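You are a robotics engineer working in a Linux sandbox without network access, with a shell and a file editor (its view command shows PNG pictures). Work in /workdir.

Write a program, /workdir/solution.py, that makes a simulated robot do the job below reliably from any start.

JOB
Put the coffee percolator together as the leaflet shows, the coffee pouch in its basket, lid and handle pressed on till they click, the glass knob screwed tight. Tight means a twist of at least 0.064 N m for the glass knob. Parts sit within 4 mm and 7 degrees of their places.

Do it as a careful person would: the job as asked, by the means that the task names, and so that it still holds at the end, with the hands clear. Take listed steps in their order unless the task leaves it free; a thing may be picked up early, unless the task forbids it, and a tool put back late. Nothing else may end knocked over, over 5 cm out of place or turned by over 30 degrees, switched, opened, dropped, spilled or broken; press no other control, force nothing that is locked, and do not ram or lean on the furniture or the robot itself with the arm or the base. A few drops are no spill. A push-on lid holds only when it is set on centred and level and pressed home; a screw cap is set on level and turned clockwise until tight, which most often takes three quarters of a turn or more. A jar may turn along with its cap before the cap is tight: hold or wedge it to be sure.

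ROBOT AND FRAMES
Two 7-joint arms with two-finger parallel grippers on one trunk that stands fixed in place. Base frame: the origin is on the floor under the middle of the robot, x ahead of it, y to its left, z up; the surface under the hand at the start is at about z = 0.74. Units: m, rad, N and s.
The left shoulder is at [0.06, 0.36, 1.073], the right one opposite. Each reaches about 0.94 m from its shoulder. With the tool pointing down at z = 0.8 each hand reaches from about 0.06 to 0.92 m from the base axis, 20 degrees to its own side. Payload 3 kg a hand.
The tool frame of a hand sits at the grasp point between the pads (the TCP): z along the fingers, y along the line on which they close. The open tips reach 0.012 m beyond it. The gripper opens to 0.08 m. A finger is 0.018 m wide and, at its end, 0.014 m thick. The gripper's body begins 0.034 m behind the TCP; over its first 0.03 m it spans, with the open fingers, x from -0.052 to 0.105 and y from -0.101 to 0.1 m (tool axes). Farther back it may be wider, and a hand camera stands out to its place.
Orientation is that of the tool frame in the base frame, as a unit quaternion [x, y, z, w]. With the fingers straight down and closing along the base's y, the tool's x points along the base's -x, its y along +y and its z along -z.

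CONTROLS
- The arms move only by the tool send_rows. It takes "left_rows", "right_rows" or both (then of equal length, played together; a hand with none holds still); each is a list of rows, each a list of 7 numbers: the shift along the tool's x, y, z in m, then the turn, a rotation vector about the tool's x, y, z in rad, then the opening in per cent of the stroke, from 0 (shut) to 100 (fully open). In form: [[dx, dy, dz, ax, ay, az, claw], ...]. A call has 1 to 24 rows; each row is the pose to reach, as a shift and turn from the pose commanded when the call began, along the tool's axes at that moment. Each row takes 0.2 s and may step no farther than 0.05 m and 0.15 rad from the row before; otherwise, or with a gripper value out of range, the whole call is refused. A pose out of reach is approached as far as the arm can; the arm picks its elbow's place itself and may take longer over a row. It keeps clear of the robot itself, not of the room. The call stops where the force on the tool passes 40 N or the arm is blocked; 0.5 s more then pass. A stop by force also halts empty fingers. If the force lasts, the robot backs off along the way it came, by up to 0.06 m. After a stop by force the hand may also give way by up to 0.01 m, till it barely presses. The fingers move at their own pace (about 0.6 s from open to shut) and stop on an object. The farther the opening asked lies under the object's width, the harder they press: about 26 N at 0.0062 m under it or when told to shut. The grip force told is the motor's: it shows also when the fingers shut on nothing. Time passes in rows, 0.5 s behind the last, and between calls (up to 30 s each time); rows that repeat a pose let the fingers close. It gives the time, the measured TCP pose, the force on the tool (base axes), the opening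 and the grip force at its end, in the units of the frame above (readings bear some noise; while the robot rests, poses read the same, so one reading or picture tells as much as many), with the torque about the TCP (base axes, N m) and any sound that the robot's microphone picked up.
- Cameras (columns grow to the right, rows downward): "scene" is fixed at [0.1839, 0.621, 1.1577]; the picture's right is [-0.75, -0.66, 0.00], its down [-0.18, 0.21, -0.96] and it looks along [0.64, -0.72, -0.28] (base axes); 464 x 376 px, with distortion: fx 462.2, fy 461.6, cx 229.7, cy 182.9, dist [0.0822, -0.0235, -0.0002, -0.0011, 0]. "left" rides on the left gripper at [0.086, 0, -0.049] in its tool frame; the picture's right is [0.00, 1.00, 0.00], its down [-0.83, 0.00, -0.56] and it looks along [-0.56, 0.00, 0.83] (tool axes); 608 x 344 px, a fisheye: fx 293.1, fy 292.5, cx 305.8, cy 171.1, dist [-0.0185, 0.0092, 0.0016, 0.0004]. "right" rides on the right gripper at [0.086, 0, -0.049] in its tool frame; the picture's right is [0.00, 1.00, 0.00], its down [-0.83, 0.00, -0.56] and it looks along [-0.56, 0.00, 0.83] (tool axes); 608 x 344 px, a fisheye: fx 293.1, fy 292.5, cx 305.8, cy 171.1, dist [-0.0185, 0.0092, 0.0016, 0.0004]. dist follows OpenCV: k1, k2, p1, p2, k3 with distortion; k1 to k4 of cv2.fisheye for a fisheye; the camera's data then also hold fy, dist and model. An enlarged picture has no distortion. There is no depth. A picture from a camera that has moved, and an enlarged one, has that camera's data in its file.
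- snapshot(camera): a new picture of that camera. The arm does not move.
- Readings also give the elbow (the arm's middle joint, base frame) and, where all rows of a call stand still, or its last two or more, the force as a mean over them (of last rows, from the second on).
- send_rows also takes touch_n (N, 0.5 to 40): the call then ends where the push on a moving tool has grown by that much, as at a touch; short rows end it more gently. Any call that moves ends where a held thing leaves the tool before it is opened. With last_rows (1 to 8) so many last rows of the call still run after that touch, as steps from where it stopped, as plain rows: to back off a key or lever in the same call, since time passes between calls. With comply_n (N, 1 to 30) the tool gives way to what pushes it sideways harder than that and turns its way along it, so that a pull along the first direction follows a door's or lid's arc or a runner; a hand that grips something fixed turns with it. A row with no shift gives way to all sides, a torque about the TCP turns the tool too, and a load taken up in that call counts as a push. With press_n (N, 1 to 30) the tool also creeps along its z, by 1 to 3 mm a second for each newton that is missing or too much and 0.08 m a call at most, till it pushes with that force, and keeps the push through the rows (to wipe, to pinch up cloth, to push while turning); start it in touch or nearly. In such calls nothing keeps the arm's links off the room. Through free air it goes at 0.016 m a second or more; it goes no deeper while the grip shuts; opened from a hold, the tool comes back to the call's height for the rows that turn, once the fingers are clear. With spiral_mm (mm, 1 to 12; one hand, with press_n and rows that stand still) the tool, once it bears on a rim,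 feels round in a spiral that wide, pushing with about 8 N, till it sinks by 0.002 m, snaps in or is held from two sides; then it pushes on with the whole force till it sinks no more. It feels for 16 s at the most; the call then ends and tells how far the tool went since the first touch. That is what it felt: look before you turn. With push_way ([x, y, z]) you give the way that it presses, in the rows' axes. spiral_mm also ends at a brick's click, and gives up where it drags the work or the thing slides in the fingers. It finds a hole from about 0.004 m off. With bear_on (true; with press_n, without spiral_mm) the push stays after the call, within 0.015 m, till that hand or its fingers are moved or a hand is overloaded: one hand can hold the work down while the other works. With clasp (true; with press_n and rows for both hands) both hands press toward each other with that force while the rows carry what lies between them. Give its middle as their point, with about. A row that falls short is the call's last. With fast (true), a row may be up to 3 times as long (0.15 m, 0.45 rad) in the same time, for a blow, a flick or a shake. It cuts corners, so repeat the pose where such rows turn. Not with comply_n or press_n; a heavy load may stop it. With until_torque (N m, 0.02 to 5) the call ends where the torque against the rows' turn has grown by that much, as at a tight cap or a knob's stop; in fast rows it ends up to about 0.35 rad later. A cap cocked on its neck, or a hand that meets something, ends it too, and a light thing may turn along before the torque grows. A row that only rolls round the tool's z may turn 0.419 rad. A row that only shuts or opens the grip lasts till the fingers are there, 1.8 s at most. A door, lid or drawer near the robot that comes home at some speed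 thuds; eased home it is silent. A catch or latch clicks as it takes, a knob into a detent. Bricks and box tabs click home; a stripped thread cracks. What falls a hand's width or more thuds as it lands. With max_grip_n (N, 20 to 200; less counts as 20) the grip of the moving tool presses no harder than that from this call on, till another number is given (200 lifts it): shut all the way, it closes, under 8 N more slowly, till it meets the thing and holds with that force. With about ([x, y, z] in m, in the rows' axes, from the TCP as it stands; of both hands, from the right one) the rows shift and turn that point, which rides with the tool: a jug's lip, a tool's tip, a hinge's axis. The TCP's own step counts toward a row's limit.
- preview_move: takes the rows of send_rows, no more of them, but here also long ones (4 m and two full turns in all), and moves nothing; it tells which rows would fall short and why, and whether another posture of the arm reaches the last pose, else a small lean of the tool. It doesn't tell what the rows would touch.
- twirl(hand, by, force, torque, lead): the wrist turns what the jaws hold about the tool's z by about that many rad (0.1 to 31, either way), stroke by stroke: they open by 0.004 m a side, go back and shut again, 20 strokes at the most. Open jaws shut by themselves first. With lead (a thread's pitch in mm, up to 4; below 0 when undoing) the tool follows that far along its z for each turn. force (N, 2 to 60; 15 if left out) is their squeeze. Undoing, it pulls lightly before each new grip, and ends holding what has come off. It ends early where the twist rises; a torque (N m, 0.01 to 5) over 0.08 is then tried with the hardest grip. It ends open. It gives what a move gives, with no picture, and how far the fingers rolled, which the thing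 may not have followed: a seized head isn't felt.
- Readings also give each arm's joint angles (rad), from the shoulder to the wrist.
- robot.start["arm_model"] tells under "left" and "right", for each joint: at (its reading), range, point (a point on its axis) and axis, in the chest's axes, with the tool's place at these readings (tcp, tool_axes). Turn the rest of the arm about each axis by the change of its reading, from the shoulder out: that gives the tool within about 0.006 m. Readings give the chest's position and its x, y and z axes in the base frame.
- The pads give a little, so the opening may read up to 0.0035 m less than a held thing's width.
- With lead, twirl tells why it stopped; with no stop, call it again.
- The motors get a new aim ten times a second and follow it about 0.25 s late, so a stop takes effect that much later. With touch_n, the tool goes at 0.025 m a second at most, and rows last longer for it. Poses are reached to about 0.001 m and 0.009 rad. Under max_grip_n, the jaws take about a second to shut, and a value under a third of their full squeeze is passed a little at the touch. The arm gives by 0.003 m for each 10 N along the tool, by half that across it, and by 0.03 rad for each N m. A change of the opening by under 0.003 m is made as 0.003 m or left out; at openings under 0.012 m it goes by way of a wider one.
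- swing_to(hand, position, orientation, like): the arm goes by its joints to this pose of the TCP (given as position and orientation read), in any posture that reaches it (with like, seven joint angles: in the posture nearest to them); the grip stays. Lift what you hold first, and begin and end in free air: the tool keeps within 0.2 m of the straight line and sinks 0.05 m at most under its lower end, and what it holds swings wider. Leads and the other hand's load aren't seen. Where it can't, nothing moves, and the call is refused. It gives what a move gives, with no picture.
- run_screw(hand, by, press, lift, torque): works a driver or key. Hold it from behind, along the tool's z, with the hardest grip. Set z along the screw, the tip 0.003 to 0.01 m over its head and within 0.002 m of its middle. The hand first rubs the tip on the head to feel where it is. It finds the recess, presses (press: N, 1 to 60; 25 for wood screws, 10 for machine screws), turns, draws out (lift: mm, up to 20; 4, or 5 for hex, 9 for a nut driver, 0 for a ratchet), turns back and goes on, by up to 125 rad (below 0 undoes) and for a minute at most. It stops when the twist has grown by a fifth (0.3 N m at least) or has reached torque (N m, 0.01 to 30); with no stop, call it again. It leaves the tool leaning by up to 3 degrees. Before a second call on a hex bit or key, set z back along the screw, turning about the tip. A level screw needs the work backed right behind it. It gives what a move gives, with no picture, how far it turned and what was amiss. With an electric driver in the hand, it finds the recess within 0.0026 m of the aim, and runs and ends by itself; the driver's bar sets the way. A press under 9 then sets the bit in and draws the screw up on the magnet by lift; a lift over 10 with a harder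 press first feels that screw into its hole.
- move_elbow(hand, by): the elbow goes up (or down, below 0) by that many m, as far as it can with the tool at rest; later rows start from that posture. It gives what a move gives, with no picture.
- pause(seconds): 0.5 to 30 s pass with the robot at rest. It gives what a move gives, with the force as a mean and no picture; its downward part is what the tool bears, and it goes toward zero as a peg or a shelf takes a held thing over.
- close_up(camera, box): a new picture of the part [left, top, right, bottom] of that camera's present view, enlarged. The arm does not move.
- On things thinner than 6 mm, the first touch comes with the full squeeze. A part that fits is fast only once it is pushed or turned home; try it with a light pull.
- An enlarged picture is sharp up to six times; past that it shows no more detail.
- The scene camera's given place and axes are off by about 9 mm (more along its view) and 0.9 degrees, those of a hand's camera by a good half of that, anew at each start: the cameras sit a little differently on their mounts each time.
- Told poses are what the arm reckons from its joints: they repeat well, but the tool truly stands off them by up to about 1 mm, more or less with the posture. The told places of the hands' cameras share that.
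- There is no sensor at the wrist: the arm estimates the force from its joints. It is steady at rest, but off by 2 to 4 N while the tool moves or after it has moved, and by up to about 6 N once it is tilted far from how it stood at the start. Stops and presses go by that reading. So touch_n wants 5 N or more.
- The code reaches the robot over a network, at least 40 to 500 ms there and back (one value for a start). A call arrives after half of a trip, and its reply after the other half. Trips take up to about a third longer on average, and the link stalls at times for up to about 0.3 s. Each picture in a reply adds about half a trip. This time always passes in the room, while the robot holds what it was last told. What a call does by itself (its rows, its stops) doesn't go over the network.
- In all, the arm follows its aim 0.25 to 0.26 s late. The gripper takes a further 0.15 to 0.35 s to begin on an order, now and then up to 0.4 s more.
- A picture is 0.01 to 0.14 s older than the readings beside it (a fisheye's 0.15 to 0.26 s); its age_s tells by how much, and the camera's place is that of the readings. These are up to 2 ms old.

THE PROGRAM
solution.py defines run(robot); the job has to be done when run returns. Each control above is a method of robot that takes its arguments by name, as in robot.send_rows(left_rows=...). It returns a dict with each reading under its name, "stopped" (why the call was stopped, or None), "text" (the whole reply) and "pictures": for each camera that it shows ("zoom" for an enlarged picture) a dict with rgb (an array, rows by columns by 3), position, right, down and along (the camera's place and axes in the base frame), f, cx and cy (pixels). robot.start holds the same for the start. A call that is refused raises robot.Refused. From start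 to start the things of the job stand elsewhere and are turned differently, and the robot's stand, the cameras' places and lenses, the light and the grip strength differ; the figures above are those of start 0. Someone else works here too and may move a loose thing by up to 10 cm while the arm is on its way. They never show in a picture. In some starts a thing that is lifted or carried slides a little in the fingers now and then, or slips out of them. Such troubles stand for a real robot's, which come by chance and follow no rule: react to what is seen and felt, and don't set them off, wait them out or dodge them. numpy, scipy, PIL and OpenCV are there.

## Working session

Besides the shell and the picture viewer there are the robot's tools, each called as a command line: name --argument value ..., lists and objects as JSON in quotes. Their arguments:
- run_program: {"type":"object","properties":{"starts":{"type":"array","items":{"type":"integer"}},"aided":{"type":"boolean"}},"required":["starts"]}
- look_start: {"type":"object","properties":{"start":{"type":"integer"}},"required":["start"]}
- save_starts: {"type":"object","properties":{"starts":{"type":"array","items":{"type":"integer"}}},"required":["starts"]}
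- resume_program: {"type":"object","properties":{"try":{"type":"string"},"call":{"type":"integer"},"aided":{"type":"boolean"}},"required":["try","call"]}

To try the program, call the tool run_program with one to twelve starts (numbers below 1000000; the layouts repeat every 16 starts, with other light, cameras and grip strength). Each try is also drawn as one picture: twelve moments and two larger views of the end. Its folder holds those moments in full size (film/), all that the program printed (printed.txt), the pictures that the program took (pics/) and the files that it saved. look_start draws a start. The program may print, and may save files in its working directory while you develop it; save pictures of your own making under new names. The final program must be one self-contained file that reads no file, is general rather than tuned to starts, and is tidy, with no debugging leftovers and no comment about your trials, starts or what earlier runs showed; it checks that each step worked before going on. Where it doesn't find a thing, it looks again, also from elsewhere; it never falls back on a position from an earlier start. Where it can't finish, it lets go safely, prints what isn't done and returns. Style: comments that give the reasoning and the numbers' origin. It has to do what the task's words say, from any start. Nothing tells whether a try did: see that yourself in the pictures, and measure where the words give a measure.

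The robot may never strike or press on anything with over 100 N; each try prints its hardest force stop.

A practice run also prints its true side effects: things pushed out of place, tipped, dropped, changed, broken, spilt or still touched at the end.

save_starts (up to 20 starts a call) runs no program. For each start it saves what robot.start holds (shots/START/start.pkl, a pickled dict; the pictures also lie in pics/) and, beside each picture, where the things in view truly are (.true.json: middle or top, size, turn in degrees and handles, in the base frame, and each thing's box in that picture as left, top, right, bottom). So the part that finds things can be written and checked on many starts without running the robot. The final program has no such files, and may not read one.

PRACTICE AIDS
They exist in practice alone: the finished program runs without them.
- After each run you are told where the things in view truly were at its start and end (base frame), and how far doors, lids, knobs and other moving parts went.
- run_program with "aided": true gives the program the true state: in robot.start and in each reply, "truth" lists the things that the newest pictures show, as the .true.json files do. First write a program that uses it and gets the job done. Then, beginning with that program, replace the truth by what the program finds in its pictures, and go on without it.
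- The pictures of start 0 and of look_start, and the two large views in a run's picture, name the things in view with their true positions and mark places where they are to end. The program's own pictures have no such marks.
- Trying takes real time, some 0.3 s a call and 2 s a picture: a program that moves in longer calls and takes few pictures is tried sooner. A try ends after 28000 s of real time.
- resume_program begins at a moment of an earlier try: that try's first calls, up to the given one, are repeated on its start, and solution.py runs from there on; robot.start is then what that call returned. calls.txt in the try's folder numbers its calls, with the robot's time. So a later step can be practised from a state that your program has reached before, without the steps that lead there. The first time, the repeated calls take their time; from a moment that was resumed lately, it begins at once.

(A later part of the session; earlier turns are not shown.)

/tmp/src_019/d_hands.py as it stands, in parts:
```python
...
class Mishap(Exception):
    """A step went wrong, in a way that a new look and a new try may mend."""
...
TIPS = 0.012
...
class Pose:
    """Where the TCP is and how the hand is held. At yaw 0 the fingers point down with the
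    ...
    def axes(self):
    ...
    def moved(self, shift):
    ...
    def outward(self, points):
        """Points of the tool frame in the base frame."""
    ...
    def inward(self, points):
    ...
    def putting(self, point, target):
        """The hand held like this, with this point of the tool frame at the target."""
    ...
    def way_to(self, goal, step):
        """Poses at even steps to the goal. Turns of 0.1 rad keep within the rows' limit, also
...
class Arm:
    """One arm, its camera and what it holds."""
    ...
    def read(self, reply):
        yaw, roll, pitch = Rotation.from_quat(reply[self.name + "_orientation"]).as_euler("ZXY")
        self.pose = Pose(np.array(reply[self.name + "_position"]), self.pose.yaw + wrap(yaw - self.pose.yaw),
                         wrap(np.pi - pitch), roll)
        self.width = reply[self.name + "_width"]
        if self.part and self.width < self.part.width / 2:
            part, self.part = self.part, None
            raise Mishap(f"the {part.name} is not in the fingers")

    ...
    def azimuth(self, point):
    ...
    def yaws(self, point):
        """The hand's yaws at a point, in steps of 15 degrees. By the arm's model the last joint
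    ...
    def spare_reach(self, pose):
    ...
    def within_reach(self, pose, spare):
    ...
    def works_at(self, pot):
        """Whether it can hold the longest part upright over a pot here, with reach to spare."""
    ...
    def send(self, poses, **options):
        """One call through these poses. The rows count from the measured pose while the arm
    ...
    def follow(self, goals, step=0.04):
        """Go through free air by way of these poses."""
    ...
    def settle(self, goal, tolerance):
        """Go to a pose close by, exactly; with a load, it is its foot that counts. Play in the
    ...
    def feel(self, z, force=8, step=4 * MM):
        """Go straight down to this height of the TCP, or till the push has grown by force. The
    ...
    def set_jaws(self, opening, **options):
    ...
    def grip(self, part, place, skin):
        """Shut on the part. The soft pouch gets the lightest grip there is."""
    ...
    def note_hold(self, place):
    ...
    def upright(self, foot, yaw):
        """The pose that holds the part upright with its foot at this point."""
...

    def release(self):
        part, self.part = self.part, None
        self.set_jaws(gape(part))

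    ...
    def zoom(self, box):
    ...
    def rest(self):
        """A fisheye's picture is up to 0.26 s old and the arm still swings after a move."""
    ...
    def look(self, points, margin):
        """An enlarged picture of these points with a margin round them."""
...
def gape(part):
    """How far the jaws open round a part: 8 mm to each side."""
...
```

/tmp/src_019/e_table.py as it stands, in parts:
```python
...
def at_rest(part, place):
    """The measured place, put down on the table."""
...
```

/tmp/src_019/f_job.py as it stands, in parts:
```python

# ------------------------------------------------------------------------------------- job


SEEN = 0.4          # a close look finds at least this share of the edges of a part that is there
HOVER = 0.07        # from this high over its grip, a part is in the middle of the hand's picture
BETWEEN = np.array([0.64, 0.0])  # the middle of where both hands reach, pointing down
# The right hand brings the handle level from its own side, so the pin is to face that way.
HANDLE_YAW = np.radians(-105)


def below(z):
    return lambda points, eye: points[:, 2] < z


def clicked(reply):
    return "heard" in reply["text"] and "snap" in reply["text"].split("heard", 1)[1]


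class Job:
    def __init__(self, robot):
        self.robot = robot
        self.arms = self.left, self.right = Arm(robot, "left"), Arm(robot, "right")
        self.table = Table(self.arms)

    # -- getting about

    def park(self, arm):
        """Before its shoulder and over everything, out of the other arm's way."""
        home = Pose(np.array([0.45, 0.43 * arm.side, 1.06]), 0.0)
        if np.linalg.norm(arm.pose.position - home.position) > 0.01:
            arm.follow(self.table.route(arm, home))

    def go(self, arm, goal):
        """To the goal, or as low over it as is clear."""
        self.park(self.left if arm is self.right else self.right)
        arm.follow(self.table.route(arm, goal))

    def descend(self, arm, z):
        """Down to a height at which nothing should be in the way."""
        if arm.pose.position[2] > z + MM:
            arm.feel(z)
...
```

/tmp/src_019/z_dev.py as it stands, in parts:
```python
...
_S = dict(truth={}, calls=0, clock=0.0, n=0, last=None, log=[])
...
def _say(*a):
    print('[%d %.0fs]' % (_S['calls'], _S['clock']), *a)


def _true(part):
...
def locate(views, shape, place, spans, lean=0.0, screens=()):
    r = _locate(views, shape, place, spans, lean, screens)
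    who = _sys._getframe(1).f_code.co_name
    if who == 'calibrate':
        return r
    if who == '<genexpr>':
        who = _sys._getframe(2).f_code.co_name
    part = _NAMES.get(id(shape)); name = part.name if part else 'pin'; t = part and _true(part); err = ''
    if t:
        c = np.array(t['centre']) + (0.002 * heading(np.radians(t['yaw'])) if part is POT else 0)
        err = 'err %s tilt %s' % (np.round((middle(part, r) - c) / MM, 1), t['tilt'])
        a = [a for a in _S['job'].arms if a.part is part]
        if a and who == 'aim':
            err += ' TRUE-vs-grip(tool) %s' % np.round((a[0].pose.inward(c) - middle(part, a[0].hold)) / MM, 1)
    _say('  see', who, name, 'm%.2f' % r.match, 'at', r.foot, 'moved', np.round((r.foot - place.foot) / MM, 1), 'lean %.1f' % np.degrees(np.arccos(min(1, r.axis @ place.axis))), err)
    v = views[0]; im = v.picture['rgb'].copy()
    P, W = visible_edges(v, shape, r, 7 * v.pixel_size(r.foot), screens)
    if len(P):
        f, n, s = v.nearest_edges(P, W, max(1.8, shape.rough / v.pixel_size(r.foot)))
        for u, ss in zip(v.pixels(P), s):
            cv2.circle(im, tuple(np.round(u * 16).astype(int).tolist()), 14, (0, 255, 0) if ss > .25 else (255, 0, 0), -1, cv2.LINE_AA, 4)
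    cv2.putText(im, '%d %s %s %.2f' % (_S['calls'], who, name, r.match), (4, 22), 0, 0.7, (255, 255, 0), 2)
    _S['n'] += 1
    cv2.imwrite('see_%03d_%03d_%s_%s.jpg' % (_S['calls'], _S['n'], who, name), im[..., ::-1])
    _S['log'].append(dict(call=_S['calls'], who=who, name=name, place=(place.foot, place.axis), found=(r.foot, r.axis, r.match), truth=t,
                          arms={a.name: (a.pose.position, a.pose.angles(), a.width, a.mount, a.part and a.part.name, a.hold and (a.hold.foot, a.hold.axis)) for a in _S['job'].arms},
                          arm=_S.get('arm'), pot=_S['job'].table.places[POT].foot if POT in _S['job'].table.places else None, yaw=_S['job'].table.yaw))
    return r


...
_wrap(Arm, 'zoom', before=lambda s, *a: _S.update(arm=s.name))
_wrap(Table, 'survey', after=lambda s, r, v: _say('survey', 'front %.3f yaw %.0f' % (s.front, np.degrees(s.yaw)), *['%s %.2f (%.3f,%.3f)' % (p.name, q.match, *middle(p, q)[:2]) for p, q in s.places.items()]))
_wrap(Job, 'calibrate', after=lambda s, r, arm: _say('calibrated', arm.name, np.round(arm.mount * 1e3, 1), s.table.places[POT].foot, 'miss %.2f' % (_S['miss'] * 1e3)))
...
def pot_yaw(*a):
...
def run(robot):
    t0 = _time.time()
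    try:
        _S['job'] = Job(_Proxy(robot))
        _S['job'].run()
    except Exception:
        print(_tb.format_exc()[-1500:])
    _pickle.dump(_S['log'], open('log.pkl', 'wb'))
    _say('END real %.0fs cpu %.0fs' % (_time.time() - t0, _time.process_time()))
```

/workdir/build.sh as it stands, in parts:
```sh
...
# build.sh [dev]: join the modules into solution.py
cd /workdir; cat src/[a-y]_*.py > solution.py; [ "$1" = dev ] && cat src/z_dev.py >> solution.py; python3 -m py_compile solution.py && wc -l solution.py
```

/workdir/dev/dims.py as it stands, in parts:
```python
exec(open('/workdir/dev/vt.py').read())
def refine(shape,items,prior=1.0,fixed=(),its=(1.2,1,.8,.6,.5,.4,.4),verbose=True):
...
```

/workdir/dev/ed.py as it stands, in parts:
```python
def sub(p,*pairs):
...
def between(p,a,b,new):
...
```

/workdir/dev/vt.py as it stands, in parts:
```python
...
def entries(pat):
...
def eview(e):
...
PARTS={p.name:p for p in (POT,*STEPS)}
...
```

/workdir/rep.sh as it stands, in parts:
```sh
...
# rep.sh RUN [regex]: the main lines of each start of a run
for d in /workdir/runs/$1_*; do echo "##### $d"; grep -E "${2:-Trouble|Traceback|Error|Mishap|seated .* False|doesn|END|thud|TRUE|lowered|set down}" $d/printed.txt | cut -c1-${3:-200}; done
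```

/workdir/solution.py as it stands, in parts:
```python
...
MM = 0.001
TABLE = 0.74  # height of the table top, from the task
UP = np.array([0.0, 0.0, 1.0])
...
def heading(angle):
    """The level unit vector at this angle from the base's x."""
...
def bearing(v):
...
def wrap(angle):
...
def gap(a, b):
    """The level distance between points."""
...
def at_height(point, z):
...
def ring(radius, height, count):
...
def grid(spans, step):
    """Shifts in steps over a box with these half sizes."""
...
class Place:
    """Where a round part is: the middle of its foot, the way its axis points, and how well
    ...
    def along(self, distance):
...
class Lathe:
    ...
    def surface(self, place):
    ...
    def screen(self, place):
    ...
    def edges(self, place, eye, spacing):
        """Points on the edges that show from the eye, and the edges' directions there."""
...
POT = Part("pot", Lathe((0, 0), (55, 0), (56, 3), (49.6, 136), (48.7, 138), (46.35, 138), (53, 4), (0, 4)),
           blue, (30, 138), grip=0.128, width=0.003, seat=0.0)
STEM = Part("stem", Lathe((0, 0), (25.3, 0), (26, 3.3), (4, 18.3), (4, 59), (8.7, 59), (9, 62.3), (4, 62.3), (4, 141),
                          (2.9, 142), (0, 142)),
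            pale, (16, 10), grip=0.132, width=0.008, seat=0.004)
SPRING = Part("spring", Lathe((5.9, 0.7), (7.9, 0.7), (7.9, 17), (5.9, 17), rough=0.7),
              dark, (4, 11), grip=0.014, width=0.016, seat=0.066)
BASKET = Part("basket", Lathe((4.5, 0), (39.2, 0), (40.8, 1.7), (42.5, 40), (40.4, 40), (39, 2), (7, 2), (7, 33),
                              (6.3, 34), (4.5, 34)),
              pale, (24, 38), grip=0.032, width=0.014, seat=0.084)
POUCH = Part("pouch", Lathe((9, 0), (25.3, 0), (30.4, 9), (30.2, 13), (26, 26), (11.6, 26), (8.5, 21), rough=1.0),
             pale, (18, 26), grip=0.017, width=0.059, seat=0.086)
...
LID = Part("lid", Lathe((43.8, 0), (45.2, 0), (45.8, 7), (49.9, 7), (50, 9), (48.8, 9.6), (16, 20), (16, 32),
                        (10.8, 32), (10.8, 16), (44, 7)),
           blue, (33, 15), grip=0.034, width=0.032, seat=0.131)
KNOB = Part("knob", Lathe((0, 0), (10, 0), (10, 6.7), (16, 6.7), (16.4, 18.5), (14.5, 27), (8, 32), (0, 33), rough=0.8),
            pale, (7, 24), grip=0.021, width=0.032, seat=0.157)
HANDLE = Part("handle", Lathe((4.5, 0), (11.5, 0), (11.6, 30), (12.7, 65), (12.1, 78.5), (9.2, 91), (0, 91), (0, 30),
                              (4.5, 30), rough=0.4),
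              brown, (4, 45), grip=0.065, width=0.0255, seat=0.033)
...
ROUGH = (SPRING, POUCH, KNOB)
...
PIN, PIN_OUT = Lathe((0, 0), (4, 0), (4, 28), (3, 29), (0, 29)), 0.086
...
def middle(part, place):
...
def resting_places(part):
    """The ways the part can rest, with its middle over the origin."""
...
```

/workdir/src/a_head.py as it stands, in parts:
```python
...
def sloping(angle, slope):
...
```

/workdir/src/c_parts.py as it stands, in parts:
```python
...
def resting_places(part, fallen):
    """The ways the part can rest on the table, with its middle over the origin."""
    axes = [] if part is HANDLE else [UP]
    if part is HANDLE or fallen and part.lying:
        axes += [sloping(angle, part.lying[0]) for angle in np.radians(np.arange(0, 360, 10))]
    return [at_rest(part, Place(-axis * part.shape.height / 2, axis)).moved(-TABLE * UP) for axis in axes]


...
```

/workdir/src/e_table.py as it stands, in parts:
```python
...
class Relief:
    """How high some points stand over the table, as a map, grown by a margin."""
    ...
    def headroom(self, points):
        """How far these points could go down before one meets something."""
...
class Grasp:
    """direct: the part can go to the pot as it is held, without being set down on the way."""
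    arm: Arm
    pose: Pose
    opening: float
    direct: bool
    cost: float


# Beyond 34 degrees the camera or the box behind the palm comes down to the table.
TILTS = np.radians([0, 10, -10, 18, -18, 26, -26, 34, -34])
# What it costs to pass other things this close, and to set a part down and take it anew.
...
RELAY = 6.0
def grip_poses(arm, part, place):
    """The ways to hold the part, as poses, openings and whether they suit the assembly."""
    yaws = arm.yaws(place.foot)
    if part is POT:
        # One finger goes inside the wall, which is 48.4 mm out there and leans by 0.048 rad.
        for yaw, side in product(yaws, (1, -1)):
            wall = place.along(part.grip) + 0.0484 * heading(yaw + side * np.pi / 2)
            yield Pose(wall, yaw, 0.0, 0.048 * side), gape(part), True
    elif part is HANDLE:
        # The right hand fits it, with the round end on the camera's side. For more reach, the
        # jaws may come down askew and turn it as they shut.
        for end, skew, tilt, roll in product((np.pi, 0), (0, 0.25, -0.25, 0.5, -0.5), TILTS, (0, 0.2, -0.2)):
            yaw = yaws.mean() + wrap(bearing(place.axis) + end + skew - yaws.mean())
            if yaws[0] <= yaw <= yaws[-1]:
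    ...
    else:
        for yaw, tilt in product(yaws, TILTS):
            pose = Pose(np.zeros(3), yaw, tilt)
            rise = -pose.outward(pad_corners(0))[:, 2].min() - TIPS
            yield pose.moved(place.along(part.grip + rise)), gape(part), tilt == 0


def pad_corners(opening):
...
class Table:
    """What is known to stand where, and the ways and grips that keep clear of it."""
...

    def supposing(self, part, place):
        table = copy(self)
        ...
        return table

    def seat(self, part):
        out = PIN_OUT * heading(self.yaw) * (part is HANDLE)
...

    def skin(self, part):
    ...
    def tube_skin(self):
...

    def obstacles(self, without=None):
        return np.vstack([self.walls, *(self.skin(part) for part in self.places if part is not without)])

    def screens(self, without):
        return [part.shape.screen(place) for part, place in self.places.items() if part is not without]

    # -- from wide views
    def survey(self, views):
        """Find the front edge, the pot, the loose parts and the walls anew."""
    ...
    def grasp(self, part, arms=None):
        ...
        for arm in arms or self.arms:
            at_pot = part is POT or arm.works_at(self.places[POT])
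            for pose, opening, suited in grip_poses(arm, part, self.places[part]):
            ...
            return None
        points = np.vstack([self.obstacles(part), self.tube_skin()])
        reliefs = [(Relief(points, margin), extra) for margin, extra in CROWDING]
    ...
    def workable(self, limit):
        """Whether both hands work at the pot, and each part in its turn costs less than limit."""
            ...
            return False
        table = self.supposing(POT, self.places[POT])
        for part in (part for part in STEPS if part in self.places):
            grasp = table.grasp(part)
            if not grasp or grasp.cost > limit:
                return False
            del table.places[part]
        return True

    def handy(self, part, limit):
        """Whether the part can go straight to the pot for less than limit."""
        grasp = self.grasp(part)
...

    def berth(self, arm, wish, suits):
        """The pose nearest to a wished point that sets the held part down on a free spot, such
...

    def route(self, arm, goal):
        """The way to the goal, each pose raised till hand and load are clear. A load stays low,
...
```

View /tmp/a.png

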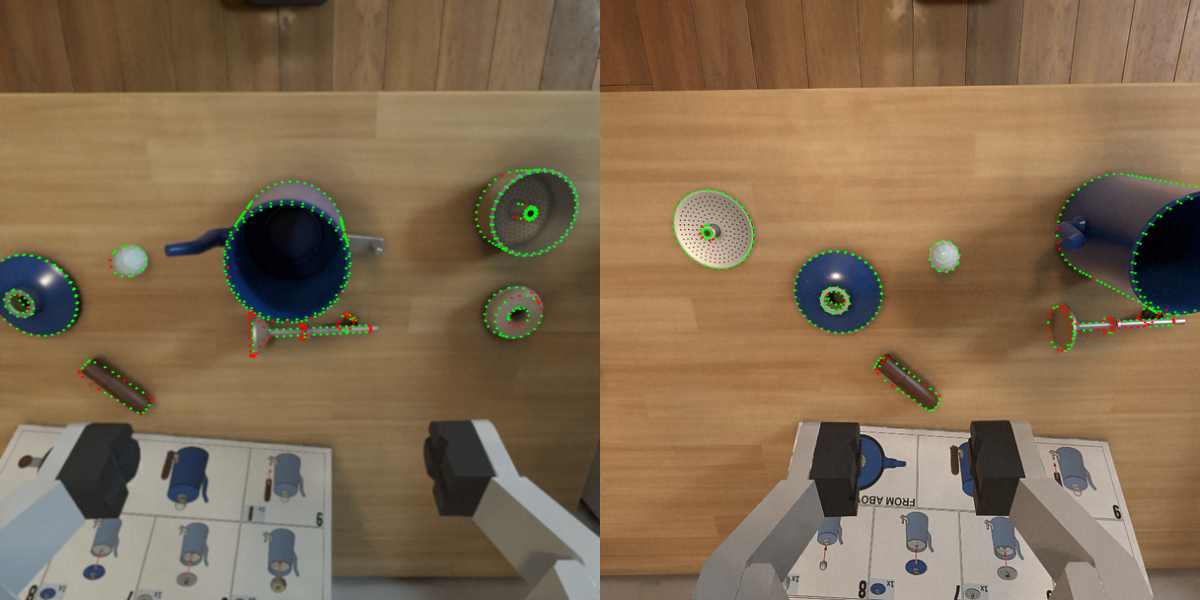

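```bash
cd /workdir && cat > /tmp/e2.py <<'EOF'
exec(open('/workdir/dev/ed.py').read())
sub('d_hands.py',
"self.width < self.part.width / 2:","self.width < 0.7 * self.part.width:",
'''    def release(self):''','''    def standing(self):
        """The pose that stands the held part on the table, or as low over it as the hand goes."""
        pose = self.upright(at_height(self.held().foot, TABLE), self.pose.yaw)
        return pose.moved(max(0.0, TABLE + 4 * MM - self.skin(pose, gape(self.part))[:, 2].min()) * UP)

    def release(self):''')
sub('e_table.py',
'''"""direct: the part can go to the pot as it is held, without being set down on the way."""''',
'''"""direct: held like this, the part can go on to the pot or, if it has fallen, be stood up."""''',
'''# Beyond 34 degrees the camera or the box behind the palm comes down to the table.
TILTS = np.radians([0, 10, -10, 18, -18, 26, -26, 34, -34])''',
'''# Beyond these the camera, or on the other side the box behind the palm, comes down to the table.
TILTS = np.radians([0, 10, -10, 18, -18, 26, -26, 34, -34, -42])''')
between('e_table.py','    elif part is HANDLE:\n        # The right hand','    else:\n        for yaw, tilt','''    elif place.lies():
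        # To come upright, its top has to be on the camera's side. For more reach, the jaws may
        # come down askew and turn it as they shut.
        for end, skew, tilt, roll in product((np.pi, 0), (0, 0.25, -0.25, 0.5, -0.5), TILTS, (0, 0.2, -0.2)):
            yaw = yaws.mean() + wrap(bearing(place.axis) + end + skew - yaws.mean())
            if yaws[0] <= yaw <= yaws[-1]:
                pose, opening = Pose(place.along(part.lying[1]), yaw, tilt, roll), gape(part) + 0.03 * abs(skew)
                rise = max(-3 * MM, TABLE + 2 * MM - pose.outward(pad_corners(opening))[:, 2].min())
                # The handle is fitted by the right hand, held level. The others are stood on the
                # table, which the hand only gets near enough to if it leans the other way now.
                suited = arm.side < 0 and skew == tilt == roll == 0 if part is HANDLE else tilt > 0.3 and roll == 0
                yield pose.moved(rise / pose.axes[2, 2] * pose.axes[:, 2]), opening, suited and end > 0
''')
sub('e_table.py',
"at_pot = part is POT or arm.works_at(self.places[POT])","at_pot = part is POT or self.fallen(part) or arm.works_at(self.places[POT])",
'''    def seat(self, part):''','''    def without(self, part):
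        table = copy(self)
        table.places = {other: place for other, place in self.places.items() if other is not part}
        return table

    def fallen(self, part):
        return part is not HANDLE and self.places[part].lies()

    def seat(self, part):''',
'''        table = self.supposing(POT, self.places[POT])
        for part in (part for part in STEPS if part in self.places):
            grasp = table.grasp(part)
            if not grasp or grasp.cost > limit:
                return False
            del table.places[part]
        return True
''','''        table = self
        for part in (part for part in STEPS if part in self.places):
            grasp = table.grasp(part)
            if not grasp or grasp.cost > limit:
                return False
            table = table.without(part)
        return True
''',
'''"""Whether the part can go straight to the pot for less than limit."""''','''"""Whether the part can be taken in a direct grip for less than limit."""''',
'''    def obstacles(self, without=None):
        return np.vstack([self.walls, *(self.skin(part) for part in self.places if part is not without)])

    def screens(self, without):
        return [part.shape.screen(place) for part, place in self.places.items() if part is not without]
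''','''    def obstacles(self):
        return np.vstack([self.walls, *(self.skin(part) for part in self.places)])

    def screens(self):
        return [part.shape.screen(place) for part, place in self.places.items()]
''',
"self.obstacles(part), self.tube_skin()","self.without(part).obstacles(), self.tube_skin()")
between('e_table.py','    def berth(','    def route(','''    def berth(self, arm, model, wish, suits):
        """A pose like the model, as near as can be to a wished point, that sets the held part on
        a free spot such that suits approves of the table as it would then be. Or None."""
        part, relief = arm.part, Relief(self.obstacles(), 0.015)
        centre, lies = middle(part, arm.hold), arm.held(model).lies()
        # The table is known to be there between the things that stand on it.
        sides = [arm.taken.outward(centre)[1], *(place.foot[1] for place in self.places.values())]
        spots = at_height([0.72, 0.0], model.outward(centre)[2]) + grid((0.18, 0.6, 0), 0.015)
        spots = spots[(spots[:, 1] > min(sides) - 0.05) & (spots[:, 1] < max(sides) + 0.01)]
        for spot in spots[np.argsort(gap(spots, wish))]:
            for yaw in sorted(arm.yaws(spot), key=lambda yaw: abs(yaw - model.yaw)):
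                pose = replace(model, yaw=yaw).putting(centre, spot)
                load = pose.outward(arm.load)
                if relief.headroom(load) < -3 * MM or load[load[:, 2] < TABLE + 0.03, 0].min() < self.front + 0.015:
                    break
                if arm.spare_reach(pose) > 0.012 and relief.headroom(arm.skin(pose, gape(part))) > -3 * MM:
                    if suits(self.after(arm, pose)):
                        return pose
                    if not lies:  # it stands the same at any yaw
                        break
        return None

    def after(self, arm, pose):
        """The table as it is once the held part has been let go at this pose."""
        table = copy(self)
        table.places = {**self.places, arm.part: at_rest(arm.part, arm.held(pose))}
        table.yaw = self.yaw + (pose.yaw - arm.taken.yaw) * (arm.part is POT)
        return table

''')
between('e_table.py','    def supposing(','    def without(','')
open('/workdir/src/f_job.py','w').write('''

# ------------------------------------------------------------------------------------- job


SEEN = 0.4          # a close look finds at least this share of the edges of a part that is there
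HOVER = 0.07        # from this high over its grip, a part is in the middle of the hand's picture
BETWEEN = np.array([0.64, 0.0])  # the middle of where both hands reach, pointing down
# The right hand brings the handle level from its own side, so the pin is to face that way.
HANDLE_YAW = np.radians(-105)


def below(z):
    return lambda points, eye: points[:, 2] < z


def clicked(reply):
    return "snap" in reply["text"].partition("heard")[2]


class Job:
    def __init__(self, robot):
        self.robot = robot
        self.arms = self.left, self.right = Arm(robot, "left"), Arm(robot, "right")
        self.table = Table(self.arms)
        self.snapped = []  # the parts that were heard to click home

    # -- getting about

    def park(self, arm):
        """Before its shoulder and over everything, out of the other arm's way."""
        home = Pose(np.array([0.45, 0.43 * arm.side, 1.06]), 0.0)
        if np.linalg.norm(arm.pose.position - home.position) > 0.01:
            arm.follow(self.table.route(arm, home))

    def go(self, arm, goal):
        """To the goal, or as low over it as is clear."""
        self.park(self.left if arm is self.right else self.right)
        arm.follow(self.table.route(arm, goal))

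    def descend(self, arm, z):
        """Down to a height at which nothing should be in the way."""
        if arm.pose.position[2] > z + MM:
            arm.feel(z)
        if arm.pose.position[2] > z + 3 * MM:
            raise Mishap(f"the {arm.name} hand met something on its way down")

    def by_nearness(self):
        return sorted(self.arms, key=lambda arm: gap(arm.shoulder, self.table.places[POT].foot))

    def side_on(self, arm):
        """The hand's yaw at the pot: looking across the table, with the wrist half wound."""
        return arm.azimuth(self.table.places[POT].foot) - arm.side * np.pi / 2

    # -- looking

    def search(self, part):
        """Look over the whole table, and from other places too till the pot and the part are
        found. A part that slipped over the pot may have dropped into its place."""
        table, views = self.table, []
        for x, shift in ((0.67, 0.0), (0.62, 0.11), (0.70, -0.08)):
            for arm, ys in ((self.left, (0.27, 0.04)), (self.right, (-0.19, -0.42))):
                for y in ys:
                    self.go(arm, arm.within_reach(Pose(np.array([x, y + shift, 1.09]), 0.0, -0.25), 0.02))
                    arm.rest()
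                    height, width = arm.lens["rgb"].shape[:2]
                    views.append(arm.zoom([(width - height) / 2, 0, (width + height) / 2, height]))
            table.survey(views)
            if POT not in table.places:
                continue
            if part in table.places or part in table.fitted:
                return
            table.fitted.append(part)
            if self.is_seated(self.by_nearness()[0], part):
                return
            table.fitted.remove(part)
        raise Mishap(f"the {(part if POT in table.places else POT).name} is nowhere to be seen")

    def calibrate(self, arm):
        """The cameras sit up to 6 mm off their told places, and the bores leave half a
        millimetre. The pot's rim, seen from all sides and two heights, tells the error."""
        pot, views = self.table.places[POT], []
        for spin, z, x, y in ((0, 1.04, 0, 0.06), (0, 1.04, 0, -0.06), (0, 0.95, 0, 0), (1.4, 0.98, 0.03, 0),
                              (2.8, 0.95, 0, 0), (2.8, 1.04, 0.03, 0), (1.4, 1.04, 0, 0)):
            pose = Pose(at_height(pot.foot, z), arm.azimuth(pot.foot) - arm.side * spin)
            self.go(arm, arm.within_reach(pose.moved(pose.axes @ [x, y, 0]), 0.02))
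            arm.rest()
            views.append(arm.look(pot.foot + RIM, 0.012))
        mount, pot, miss = calibrate(views, POT.shape, pot, [below(TABLE + POT.grip)])
        if miss > 1.5 * MM:
            raise Mishap(f"the {arm.name} camera's views of the pot differ by {miss / MM:.0f} mm")
        arm.mount, arm.calibrated, self.table.places[POT] = mount, True, pot

    def find(self, arm, part):
        """Measure a part on the table from where the hand is."""
        place = self.table.places[part]
        arm.rest()
        view = arm.look(part.shape.surface(place), 0.015)
        guesses, centre = [place], middle(part, place)
        if place.lies():  # from afar its ends look alike, and a short one looks the same any way up
            others = [rest.moved(at_height(centre, TABLE)) for rest in resting_places(part, True)[::3]]
            guesses += others if part in ROUGH else [at_rest(part, Place(2 * centre - place.foot, -place.axis))]
        propped = part is STEM and place.lies()
        found = max((locate([view], part.shape, guess, (0.015, 0.015, 0.01 * propped), 0.08 * guess.lies(),
                            self.table.without(part).screens()) for guess in guesses), key=lambda result: result.match)
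        if found.match < SEEN:
            self.table.duds.append((part, place))
            raise Mishap(f"the {part.name} is not where it was seen")
        self.table.places[part] = at_rest(part, found)
        return self.table.places[part]

    def find_pot(self, view, screens=()):
        """Measure the pot by its rim, or by the lid that covers it. The height is left as
        measured: the errors of a view drop out between things that were measured in it."""
        table = self.table
        top = LID if LID in table.fitted else POT
        if KNOB in table.fitted:
            screens = [*screens, KNOB.shape.screen(table.seat(KNOB))]
        found = locate([view], top.shape, table.seat(top), (0.012, 0.012, 2 * MM),
                       screens=[below(TABLE + POT.grip), *screens])
        if found.match < SEEN:
            raise Mishap(f"the {top.name} is not where it was seen")
        table.places[POT] = at_rest(POT, found)
        return Place(found.along(-top.seat), UP)

    def measure_load(self, arm):
        """Measure the held part, which may have slid in the fingers."""
        part, guess = arm.part, arm.held()
        view = arm.look(part.shape.surface(guess), 0.012)
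        if part in ROUGH:
            # Only its line of sight is sure. The fingers take a part within 1.5 mm, so one that
            # seems nearer to the camera than that has slid down.
            held = locate([view], part.shape, guess, (0.014, 0.014, 0))
            sight, level = middle(part, held) - view.eye, heading(arm.pose.yaw)
            held = held.moved(sight * max(0.0, (guess.foot - held.foot) @ level - 1.5 * MM) / (sight @ level))
        else:
            held = locate([view], part.shape, guess, (8 * MM, 8 * MM, 0.01), 0.04)
        if held.match < SEEN:
            raise Mishap(f"the {part.name} hangs askew in the fingers")
        arm.note_hold(held)

    def is_seated(self, arm, part):
        """Look, if need be from a second side, whether the part sits in its place."""
        table = self.table
        for swing in (0.0, arm.side * np.pi / 2):
            yaw = (table.yaw + np.pi if part is HANDLE else self.side_on(arm)) + swing
            yaw = min(arm.yaws(table.places[POT].foot), key=lambda other: abs(wrap(other - yaw)))
            # The deeper it lies in the pot, the steeper the look has to be.
            over = at_height(table.seat(part).foot, 0.99) + 0.03 * (part in (STEM, SPRING)) * heading(yaw)
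            self.go(arm, arm.within_reach(Pose(over, yaw), 0.01))
            arm.rest()
            try:
                pot = self.find_pot(arm.look(table.places[POT].foot + RIM, 0.012))
            except Mishap:
                continue
            seat = table.seat(part).moved((pot.foot[2] - TABLE) * UP)
            screens = [other.shape.screen(table.seat(other)) for other in (POT, *table.fitted) if other is not part]
            sharp = part not in (*ROUGH, HANDLE)  # the handle is seen end on
            found = locate([arm.look(part.shape.surface(seat), 0.012)], part.shape, seat,
                           (5 * MM, 5 * MM, 6 * MM * sharp), 0.05 * sharp, screens)
            # The collar under the spring has half of the spring's edges.
            if (found.match > (0.7 if part is SPRING else SEEN) and found.axis[2] > np.cos(np.radians(7))
                    and np.linalg.norm(middle(part, found) - middle(part, seat)) < 4 * MM):
                return True
        return False

    # -- taking and setting down

    def pick(self, part, arms=None):
        """Take the part in the best way there is, and tell which that was."""
        for _ in range(5):
            grasp = self.table.grasp(part, arms)
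            if not grasp:
                self.make_room(part)
                continue
            arm, guess = grasp.arm, self.table.places[part]
            hover = arm.within_reach(grasp.pose.moved(HOVER * UP), 0.005)
            self.go(arm, hover)
            arm.set_jaws(grasp.opening)
            self.descend(arm, hover.position[2])
            place = self.find(arm, part)
            # The plan holds as long as the part lies within its margins.
            if (np.linalg.norm(middle(part, place) - middle(part, guess)) < 4 * MM
                    and np.linalg.norm(place.axis - guess.axis) * part.shape.height < 5 * MM):
                break
        else:
            raise Mishap(f"the {part.name} doesn't keep still")
        spin = wrap(bearing(place.axis) - bearing(guess.axis)) * place.lies()
        pose = replace(grasp.pose, yaw=grasp.pose.yaw + spin).putting(grasp.pose.inward(guess.foot), place.foot)
        arm.settle(pose.moved(0.045 * UP), 0.8 * MM)
        self.descend(arm, pose.position[2])
        if place.lies():  # flat pads turn it square to themselves
            axis = sloping(pose.yaw + np.pi * (heading(pose.yaw) @ place.axis < 0), np.arcsin(place.axis[2]))
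            self.table.places[part] = place = Place(place.along(part.lying[1]) - part.lying[1] * axis, axis)
        arm.grip(part, place, self.table.skin(part))
        del self.table.places[part]
        return grasp

    def set_down(self, arm, model, wish, *tests):
        """Put the held part, with the hand as in the model pose, on the free spot nearest to the
        wished one that passes the first test that any spot passes."""
        part, table = arm.part, self.table
        berth = next(filter(None, (table.berth(arm, model, wish, test) for test in tests)), None)
        if not berth:
            raise Mishap(f"there is no room to set the {part.name} down")
        self.go(arm, berth)
        arm.settle(replace(berth, position=at_height(berth.position, arm.pose.position[2])), MM)
        arm.feel(berth.position[2] - MM)
        if arm.pose.position[2] > berth.position[2] + 0.02:
            raise Mishap(f"something is under the {part.name}")
        after = table.after(arm, arm.pose)
        table.places, table.yaw = after.places, after.yaw
        arm.release()
        arm.rise(0.05)

    def make_room(self, part):
        """Set aside a loose part that keeps the hands from this one."""
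        table = self.table
        for other in STEPS:
            if other is not part and other in table.places and table.without(other).grasp(part) and table.grasp(other):
                arm = self.pick(other).arm
                self.set_down(arm, arm.taken, arm.taken.position, lambda after: after.grasp(part) and after.grasp(other))
                return
        raise Mishap(f"no hand gets at the {part.name}")

    def place_pot(self, limit):
        """Bring the pot to where both hands can work at it and it hems nothing in. Once the
        basket is in, there is no room for a finger inside its wall."""
        if BASKET not in self.table.fitted and not self.table.workable(limit):
            arm = self.pick(POT, [arm for arm in self.arms if arm.calibrated]).arm
            self.set_down(arm, arm.taken, BETWEEN, lambda after: after.workable(limit),
                          lambda after: all(hand.works_at(after.places[POT]) for hand in self.arms),
                          lambda after: self.right.works_at(after.places[POT]))

    def fetch(self, part):
        """Get the part into a hand that can fit it. One that is far off or hemmed in is first
        taken with a leaning hand and set down within reach; one that has fallen is stood up."""
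        for _ in range(5):
            grasp = self.pick(part)
            arm = grasp.arm
            fallen = part is not HANDLE and arm.held().lies()
            if grasp.direct and not fallen:
                return arm
            self.set_down(arm, arm.standing() if grasp.direct else arm.taken, grasp.pose.position,
                          *(lambda after, limit=limit: after.handy(part, limit) for limit in (1.3, RELAY, np.inf)))
        raise Mishap(f"the {part.name} doesn't come within reach")

    def regrip(self, arm, part, place, yaw):
        """Take hold of a part that is on the pot: the handle with a level hand."""
        pose = Pose(place.along(part.grip), yaw, -np.pi / 2 * (part is HANDLE))
        before = pose.moved(-0.04 * pose.axes[:, 2])
        self.go(arm, before)
        arm.set_jaws(gape(part))
        arm.settle(before, 0.8 * MM)
        arm.send(arm.pose.way_to(pose, 4 * MM), touch_n=8)
        arm.grip(part, place, part.shape.surface(place))

    # -- fitting

    def aim(self, arm):
        """Measure the held part and what it goes onto from one pose, and give the point for its
        foot. Whatever error the camera has left is then the same for both."""
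        part, table = arm.part, self.table
        yaw, top = self.side_on(arm), table.skin(POT)[:, 2].max()
        # Held 35 mm beyond the pot's axis, the widest part just leaves the stem's tip in sight.
        self.go(arm, arm.upright(at_height(table.places[POT].foot, top + 0.027) + 0.035 * heading(yaw), yaw))
        arm.rest()
        self.measure_load(arm)
        screens = [part.shape.screen(arm.held())]
        pot = self.find_pot(arm.look(table.places[POT].foot + RIM, 0.012), screens)
        if part in (STEM, LID, KNOB):
            return pot.along(part.seat)
        stem = Place(pot.along(STEM.seat), UP)
        view = arm.look(np.array([stem.along(STEM.shape.height - k) for k in (0, 0.015)]), 0.01)
        stem = locate([view], STEM.shape, stem, (4 * MM, 4 * MM, 0), screens=[below(stem.foot[2] + 0.125), *screens])
        if stem.match < SEEN:
            raise Mishap("the stem doesn't stand in the middle of the pot")
        return stem.along(part.seat - STEM.seat)

    def lower(self, arm, seat, entry, end, step=3 * MM):
        """Bring the held part's foot exactly over the seat, just over the height at which it
        enters, and feel down to the end. Gives how high over the seat it stopped."""
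        yaw = arm.pose.yaw
        arm.follow([arm.upright(at_height(seat, max(arm.held().foot[2], seat[2] + entry + 0.012)), yaw)], 0.01)
        arm.settle(arm.upright(seat + (entry + 2.5 * MM) * UP, yaw), 0.3 * MM)
        reply = arm.feel(arm.upright(seat + end * UP, yaw).position[2], step=step)
        return arm.held().foot[2] - seat[2], reply

    def thread(self, arm):
        """The stem into the pot, or a part down the stem."""
        part = arm.part
        entry = (POT.shape.height if part is STEM else STEM.seat + STEM.shape.height) - part.seat
        for _ in range(4):
            seat = self.aim(arm)
            # The spring is let go before the palm meets the stem, the pouch before the fingers
            # meet the rim. Both are well on the stem by then, and slide down the last 4 or 5 cm.
            end = {SPRING: 0.04, POUCH: POT.shape.height + TIPS + 1.5 * MM - part.seat - arm.hold.foot[2]}.get(part, -MM)
            if self.lower(arm, seat, entry, end)[0] < entry - 7 * MM:
                arm.release()
                return
            arm.rise(0.02)
        raise Mishap(f"the {part.name} doesn't go in")

    def press_home(self, arm):
        """Push down in small steps till it clicks. The catches take about 18 N."""
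        return clicked(arm.feel(arm.pose.position[2] - 0.02, force=26, step=MM))

    def put_lid(self, arm):
        for _ in range(4):
            left, reply = self.lower(arm, self.aim(arm), POT.shape.height - LID.seat, -2 * MM, MM)
            # On its catch it stands 1 mm high; cocked on the rim, 4 mm or more.
            if clicked(reply) or left < 2.8 * MM and self.press_home(arm):
                self.snapped.append(LID)
                arm.release()
                return
            arm.rise(0.02)
        raise Mishap("the lid doesn't click home")

    def put_knob(self, arm):
        """Into the lid's neck, with a first stroke so that the thread has taken."""
        entry = LID.seat + LID.shape.height - KNOB.seat
        for _ in range(4):
            # On the thread it stands 4 mm high; on the neck's edge, 6 mm.
            if self.lower(arm, self.aim(arm), entry, 0.0, MM)[0] < entry + 3 * MM:
                self.twist(arm, 1.2)
                return
            arm.rise(0.02)
        raise Mishap("the knob doesn't go into the lid")

    def twist(self, arm, angle):
        """One clockwise stroke about the pot's axis, under a push of 10 N."""
        axis = at_height(self.table.places[POT].foot, arm.pose.position[2])
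        arm.send([replace(arm.pose, yaw=arm.pose.yaw - part).putting(arm.pose.inward(axis), axis)
                  for part in np.linspace(0, angle, 22)[1:]], press_n=10)
        arm.release()
        arm.rise(0.04)

    def screw(self, arm):
        """The arm can't feel a twist as small as the task asks for, but the pot can: pushed
        with 10 N, it takes about 0.3 N m to turn it on the table. So the knob is tight once it
        is all the way down and the pot turns along, and that also brings the pin round."""
        table, before, tight = self.table, None, False
        start = arm.yaws(table.places[POT].foot).mean() + 1.2
        for _ in range(14):
            self.go(arm, Pose(at_height(table.places[POT].foot, 0.99), start))
            arm.rest()
            view = arm.look(table.places[POT].foot + ring(0.1, 0.09, 12), 0.005)
            pot = self.find_pot(view)
            table.yaw = pot_yaw([view], pot)
            knob = locate([arm.look(KNOB.shape.surface(table.seat(KNOB)), 0.01)], KNOB.shape,
                          Place(pot.along(KNOB.seat + 2 * MM), UP), (0, 0, 5 * MM),
                          screens=[LID.shape.screen(table.seat(LID))])
            if knob.match < SEEN:
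                table.fitted.remove(KNOB)
                raise Mishap("the knob is not on the lid")
            down = knob.foot[2] - pot.foot[2] < KNOB.seat + 1.5 * MM
            tight = down and (tight or before is not None and abs(wrap(table.yaw - before)) > 0.3)
            if tight and abs(wrap(table.yaw - HANDLE_YAW)) < 0.4:
                return
            before = table.yaw
            self.regrip(arm, KNOB, knob, start)
            self.twist(arm, min(2.4, (table.yaw - HANDLE_YAW) % (2 * np.pi)) if tight else 2.4)
        raise Mishap("the knob doesn't get tight")

    def hold_pot(self):
        """The pin stands outside the pot's foot, so the push on the handle would tip the pot.
        The left hand bears on the lid's far side with shut fingers, 38 mm out, where it is
        16 mm high under them."""
        arm, table = self.left, self.table
        yaw = min(arm.yaws(table.places[POT].foot), key=lambda other: abs(wrap(other - table.yaw)))

        def touch():
            return Pose(table.seat(LID).along(0.016 + TIPS) - 0.038 * heading(yaw), yaw)

        if arm.spare_reach(touch().moved(HOVER * UP)) < 0.005:
            return
        arm.follow(table.route(arm, touch().moved(HOVER * UP)))
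        arm.set_jaws(0.0)
        self.find_pot(arm.look(table.places[POT].foot + RIM, 0.012))
        arm.settle(touch().moved(0.02 * UP), MM)
        arm.feel(touch().position[2] - 4 * MM, step=2 * MM)
        arm.send([arm.pose] * 8, press_n=12, bear_on=True)

    def find_pin(self, arm, yaw):
        """From 14 cm back the camera sees the pin over the top of the handle. It takes two
        views, 8 cm apart, to tell how far off it is."""
        table, views = self.table, []
        seat = table.seat(HANDLE)
        for aside in (0.04, -0.04):
            arm.follow([arm.upright(seat.along(0.045) + 0.13 * heading(yaw) + aside * heading(yaw + np.pi / 2), yaw)], 0.02)
            arm.rest()
            views.append(arm.look(PIN.surface(seat), 0.016))
        pin = locate(views, PIN, seat, (0.015, 0.015, MM))
        if pin.match < SEEN:
            raise Mishap("the pin is not where it was seen")
        table.yaw = bearing(pin.foot - table.places[POT].foot)
        return pin.foot

    def handle_yaw(self):
        """The level hand fits the handle from up to 45 degrees off the way the pin faces."""
        return self.table.yaw + np.clip(wrap(HANDLE_YAW - self.table.yaw), -0.8, 0.8)

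    def put_handle(self, arm):
        """With the hand level, down onto the pin."""
        yaw = self.handle_yaw()
        self.go(arm, arm.upright(self.table.seat(HANDLE).along(0.045) + 0.13 * heading(yaw), yaw))
        self.hold_pot()
        for _ in range(3):
            pin = self.find_pin(arm, yaw)
            self.measure_load(arm)
            if self.lower(arm, pin, PIN.height, 0.012, 2 * MM)[0] > PIN.height - 6 * MM:
                arm.send([arm.pose] * 4, press_n=12, spiral_mm=4, push_way=(-arm.hold.axis).tolist())
            if arm.held().foot[2] - pin[2] < PIN.height - 6 * MM and self.press_handle(arm, pin[2]):
                return
            arm.rise(pin[2] + 0.045 - arm.held().foot[2])
        raise Mishap("the handle doesn't click home")

    def press_handle(self, arm, z):
        if not clicked(arm.feel(arm.pose.position[2] - arm.held().foot[2] + z)) and not self.press_home(arm):
            return False
        self.snapped.append(HANDLE)
        arm.release()
        arm.follow([arm.pose.moved(-0.06 * arm.pose.axes[:, 2])], 0.02)
        return True

    # -- the steps

    def prepare(self):
        near, far = self.by_nearness()
        if not near.calibrated:
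            self.calibrate(near)
        self.place_pot(14)
        if not far.calibrated:
            self.calibrate(far)
        self.search(POT)  # all else is yet to be placed with the calibrated cameras

    def fit(self, part):
        """Bring the part into its place, going on from wherever an earlier try has left it."""
        table, arm = self.table, self.by_nearness()[0]
        if part not in table.fitted:
            arm = self.fetch(part)
            {LID: self.put_lid, KNOB: self.put_knob, HANDLE: self.put_handle}.get(part, self.thread)(arm)
            table.fitted.append(part)
        if part is LID and LID not in self.snapped:
            self.regrip(arm, LID, table.seat(LID), self.side_on(arm))
            if not self.press_home(arm):
                table.fitted.remove(LID)
                self.put_lid(arm)
                table.fitted.append(LID)
            arm.release()
        if part is KNOB:
            self.screw(arm)
        if not self.is_seated(arm, part):
            table.fitted.remove(part)
            raise Mishap(f"the {part.name} doesn't sit in its place")

    def empty_hands(self):
        for arm in self.arms:
            if arm.part:
                self.set_down(arm, arm.taken, arm.taken.position, lambda after: True)
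            arm.set_jaws(min(0.08, max(0.03, arm.width + 0.008 * (arm.opening == 0))))

    def step(self, part):
        """Do the step for a part. After a mishap all is looked at anew, since what was known
        may be the cause. Tells whether the step is done."""
        for tries in range(6):
            try:
                if tries or part not in self.table.places:
                    self.empty_hands()
                    self.search(part)
                    if part is not POT:
                        self.place_pot(np.inf)
                self.prepare() if part is POT else self.fit(part)
                return True
            except (Mishap, self.robot.Refused) as trouble:
                print(f"Trouble: {trouble}.")
        return False

    def withdraw(self):
        for _ in range(3):
            try:
                self.empty_hands()
                for arm in self.arms:
                    self.park(arm)
                return
            except (Mishap, self.robot.Refused) as trouble:
                print(f"Trouble: {trouble}.")

    def run(self):
        steps = [POT, *STEPS]
        while steps and self.step(steps[0]):
            del steps[0]
        self.withdraw()
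        left = [part.name for part in steps if part is not POT]
        print("Not fitted: " + ", ".join(left) + "." if left else "The percolator is put together.")


def run(robot):
    Job(robot).run()
''')
sub('z_dev.py',
"    print('[%d %.0fs]' % (_S['calls'], _S['clock']), *a)\n","    _print('[%d %.0fs]' % (_S['calls'], _S['clock']), *a, file=_OUT, flush=True)\n\n\n_print, _OUT = print, open('dev.txt', 'w')\n\n\ndef print(*a):\n    _print(*a); _say(*a)\n",
"if a and who == 'aim':","if a and who == 'measure_load':",
"*['%s %.2f (%.3f,%.3f)' % (p.name, q.match, *middle(p, q)[:2]) for p, q in s.places.items()]","*['%s %.2f (%.3f,%.3f)%s' % (p.name, q.match, *middle(p, q)[:2], ' LIES' * bool(q.lies() and p is not HANDLE)) for p, q in s.places.items()]",
"    _say('END real","    _say('FINAL', *['%s %s t%s' % (p.name, _true(p)['centre'], _true(p)['tilt']) for p in (POT, *STEPS) if _true(p)])\n    _say('END real")
EOF
python3 /tmp/e2.py; sed -i 's#printed.txt#dev.txt#' rep.sh; ./build.sh dev; python3 -m pyflakes solution.py 2>/dev/null | head
```

```text
1695 solution.py
```

```bash
cd /workdir && cat > /tmp/e3.py <<'EOF'
exec(open('/workdir/dev/ed.py').read())
between('d_hands.py','    def standing(self):','    def release(self):','')
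sub('c_parts.py','''    axes = [] if part is HANDLE else [UP]
''','''    axes = [UP] if part is not HANDLE or fallen else []
''','''"""The ways the part can rest on the table, with its middle over the origin."""''',
'''"""The ways the part is laid out or, once fallen, can rest, with its middle over the origin."""''')
sub('e_table.py',
"gape(part), tilt == 0\n","gape(part), tilt == 0 and part is not HANDLE\n",
"    def fallen(self, part):\n        return part is not HANDLE and self.places[part].lies()\n\n","",
"at_pot = part is POT or self.fallen(part) or arm.works_at(self.places[POT])","at_pot = part is POT or self.places[part].lies() or arm.works_at(self.places[POT])",
'''        # The table is known to be there between''','''        # Down till the part stands on the table, or the hand is 2 mm over it.
        lowest = min(model.outward(arm.load)[:, 2].min(), arm.skin(model, part.width)[:, 2].min() - 2 * MM)
        # The table is known to be there between''',
"model.outward(centre)[2]) + grid","model.outward(centre)[2] + TABLE - lowest) + grid")
between('f_job.py','            arm = grasp.arm\n            fallen','        raise Mishap(f"the {part.name} doesn\'t come','''            arm, model = grasp.arm, grasp.arm.taken
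            if part is HANDLE and not arm.held().lies():
                model = replace(model, tilt=-1.1)  # so steep that it lies down when it is let go
            elif grasp.direct and part is not HANDLE and arm.held().lies():
                model = arm.upright(model.position, model.yaw)
            elif grasp.direct:
                return arm
            self.set_down(arm, model, grasp.pose.position,
                          *(lambda after, limit=limit: after.handy(part, limit) for limit in (1.3, RELAY, np.inf)))
''')
between('f_job.py','        if part not in table.fitted:\n            arm = self.fetch','        if part is KNOB:\n            self.screw','''        if part not in table.fitted:
            arm = self.fetch(part)
        elif part in (LID, HANDLE) and part not in self.snapped:  # it only dropped into place
            arm, yaw = (self.right, self.handle_yaw()) if part is HANDLE else (arm, self.side_on(arm))
            self.regrip(arm, part, table.seat(part), yaw)
            table.fitted.remove(part)
        if arm.part:
            {LID: self.put_lid, KNOB: self.put_knob, HANDLE: self.put_handle}.get(part, self.thread)(arm)
            table.fitted.append(part)
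''')
between('f_job.py','            if arm.held().foot[2] - pin[2] < PIN.height - 6 * MM and','            arm.rise(pin[2]','''            left = arm.held().foot[2] - pin[2]
            if left < PIN.height - 6 * MM and (clicked(arm.feel(arm.pose.position[2] - left)) or self.press_home(arm)):
                self.snapped.append(HANDLE)
                arm.release()
                arm.follow([arm.pose.moved(0.06 * heading(yaw))], 0.02)
                return
''')
between('f_job.py','    def press_handle(','    # -- the steps','')
EOF
python3 /tmp/e3.py; ./build.sh dev
cat > /tmp/t22.py <<'EOF'
exec(open('/workdir/dev/vt.py').read())
import sys
E=[e for e in entries(sys.argv[1]+'*')]; R={}
names=[p.name for p in STEPS]
for a,e in zip(E,E[1:]):
    if e['who']=='is_seated':
        k=names.index(e['name']); pot=at_height(e['pot'],a['found'][0][2]-PARTS[a['name']].seat)
        for tag,j,v in (('present',k,eview(e)),('absent',k+1,eview(a))):
            if j>6: continue
            part=STEPS[j]; scr=[o.shape.screen(Place(pot+o.seat*UP,UP)) for o in (POT,*STEPS[:j])]
            sharp=part not in ROUGH; seat=Place(pot+part.seat*UP,UP)
            r=locate([v],part.shape,seat,(5*MM,5*MM,6*MM*sharp),.05*sharp,scr)
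            R.setdefault((part.name,tag),[]).append('%.2f/%.1f'%(r.match,np.linalg.norm(middle(part,r)-middle(part,seat))/MM))
for a,e in zip(E,E[1:]):
    if e['name']=='pot' and e['who']=='find':
        r=locate([eview(e)],STEM.shape,Place(e['found'][0]+STEM.seat*UP,UP),(5*MM,5*MM,6*MM),.05,[POT.shape.screen(Place(e['found'][0],UP))]); R.setdefault(('stem','absent'),[]).append('%.2f'%r.match)
for k in sorted(R): print(k,*R[k])
EOF
python3 /tmp/t22.py 019
```

```text
1686 solution.py
('basket', 'absent') 0.26/7.5 0.22/10.8 0.26/7.3 0.23/8.2 0.29/8.1
('basket', 'present') 0.93/1.1 0.91/1.5 0.91/1.0 0.89/1.5 0.93/1.3
('knob', 'absent') 0.54/0.5 0.66/0.5 0.62/0.6 0.60/0.5
('knob', 'present') 0.93/0.5 0.97/0.5 0.96/0.6 0.95/0.6
('lid', 'absent') 0.54/5.2 0.61/5.2 0.56/5.0 0.57/5.2
('lid', 'present') 0.79/0.0 0.81/0.1 0.81/0.2 0.83/0.1
('plate', 'absent') 0.79/5.6 0.75/5.0 0.81/5.0 0.75/5.1 0.79/5.2
('plate', 'present') 0.89/1.2 0.90/0.5 0.97/1.7 0.96/1.9
('pouch', 'absent') 0.20/6.3 0.20/6.1 0.24/6.6 0.23/7.5 0.29/7.6
('pouch', 'present') 0.92/1.8 0.92/2.2 0.93/0.5 0.90/1.1 0.94/0.6
('spring', 'absent') 0.47/3.8 0.45/1.3 0.48/3.7 0.40/4.6 0.47/4.4
('spring', 'present') 0.95/1.6 0.93/1.3 0.94/2.1 0.96/1.9 0.96/1.4
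('stem', 'absent') 0.15 0.21 0.17 0.20 0.14
('stem', 'present') 0.95/0.9 0.93/1.9 0.95/1.6 0.94/1.9 0.93/2.2
```

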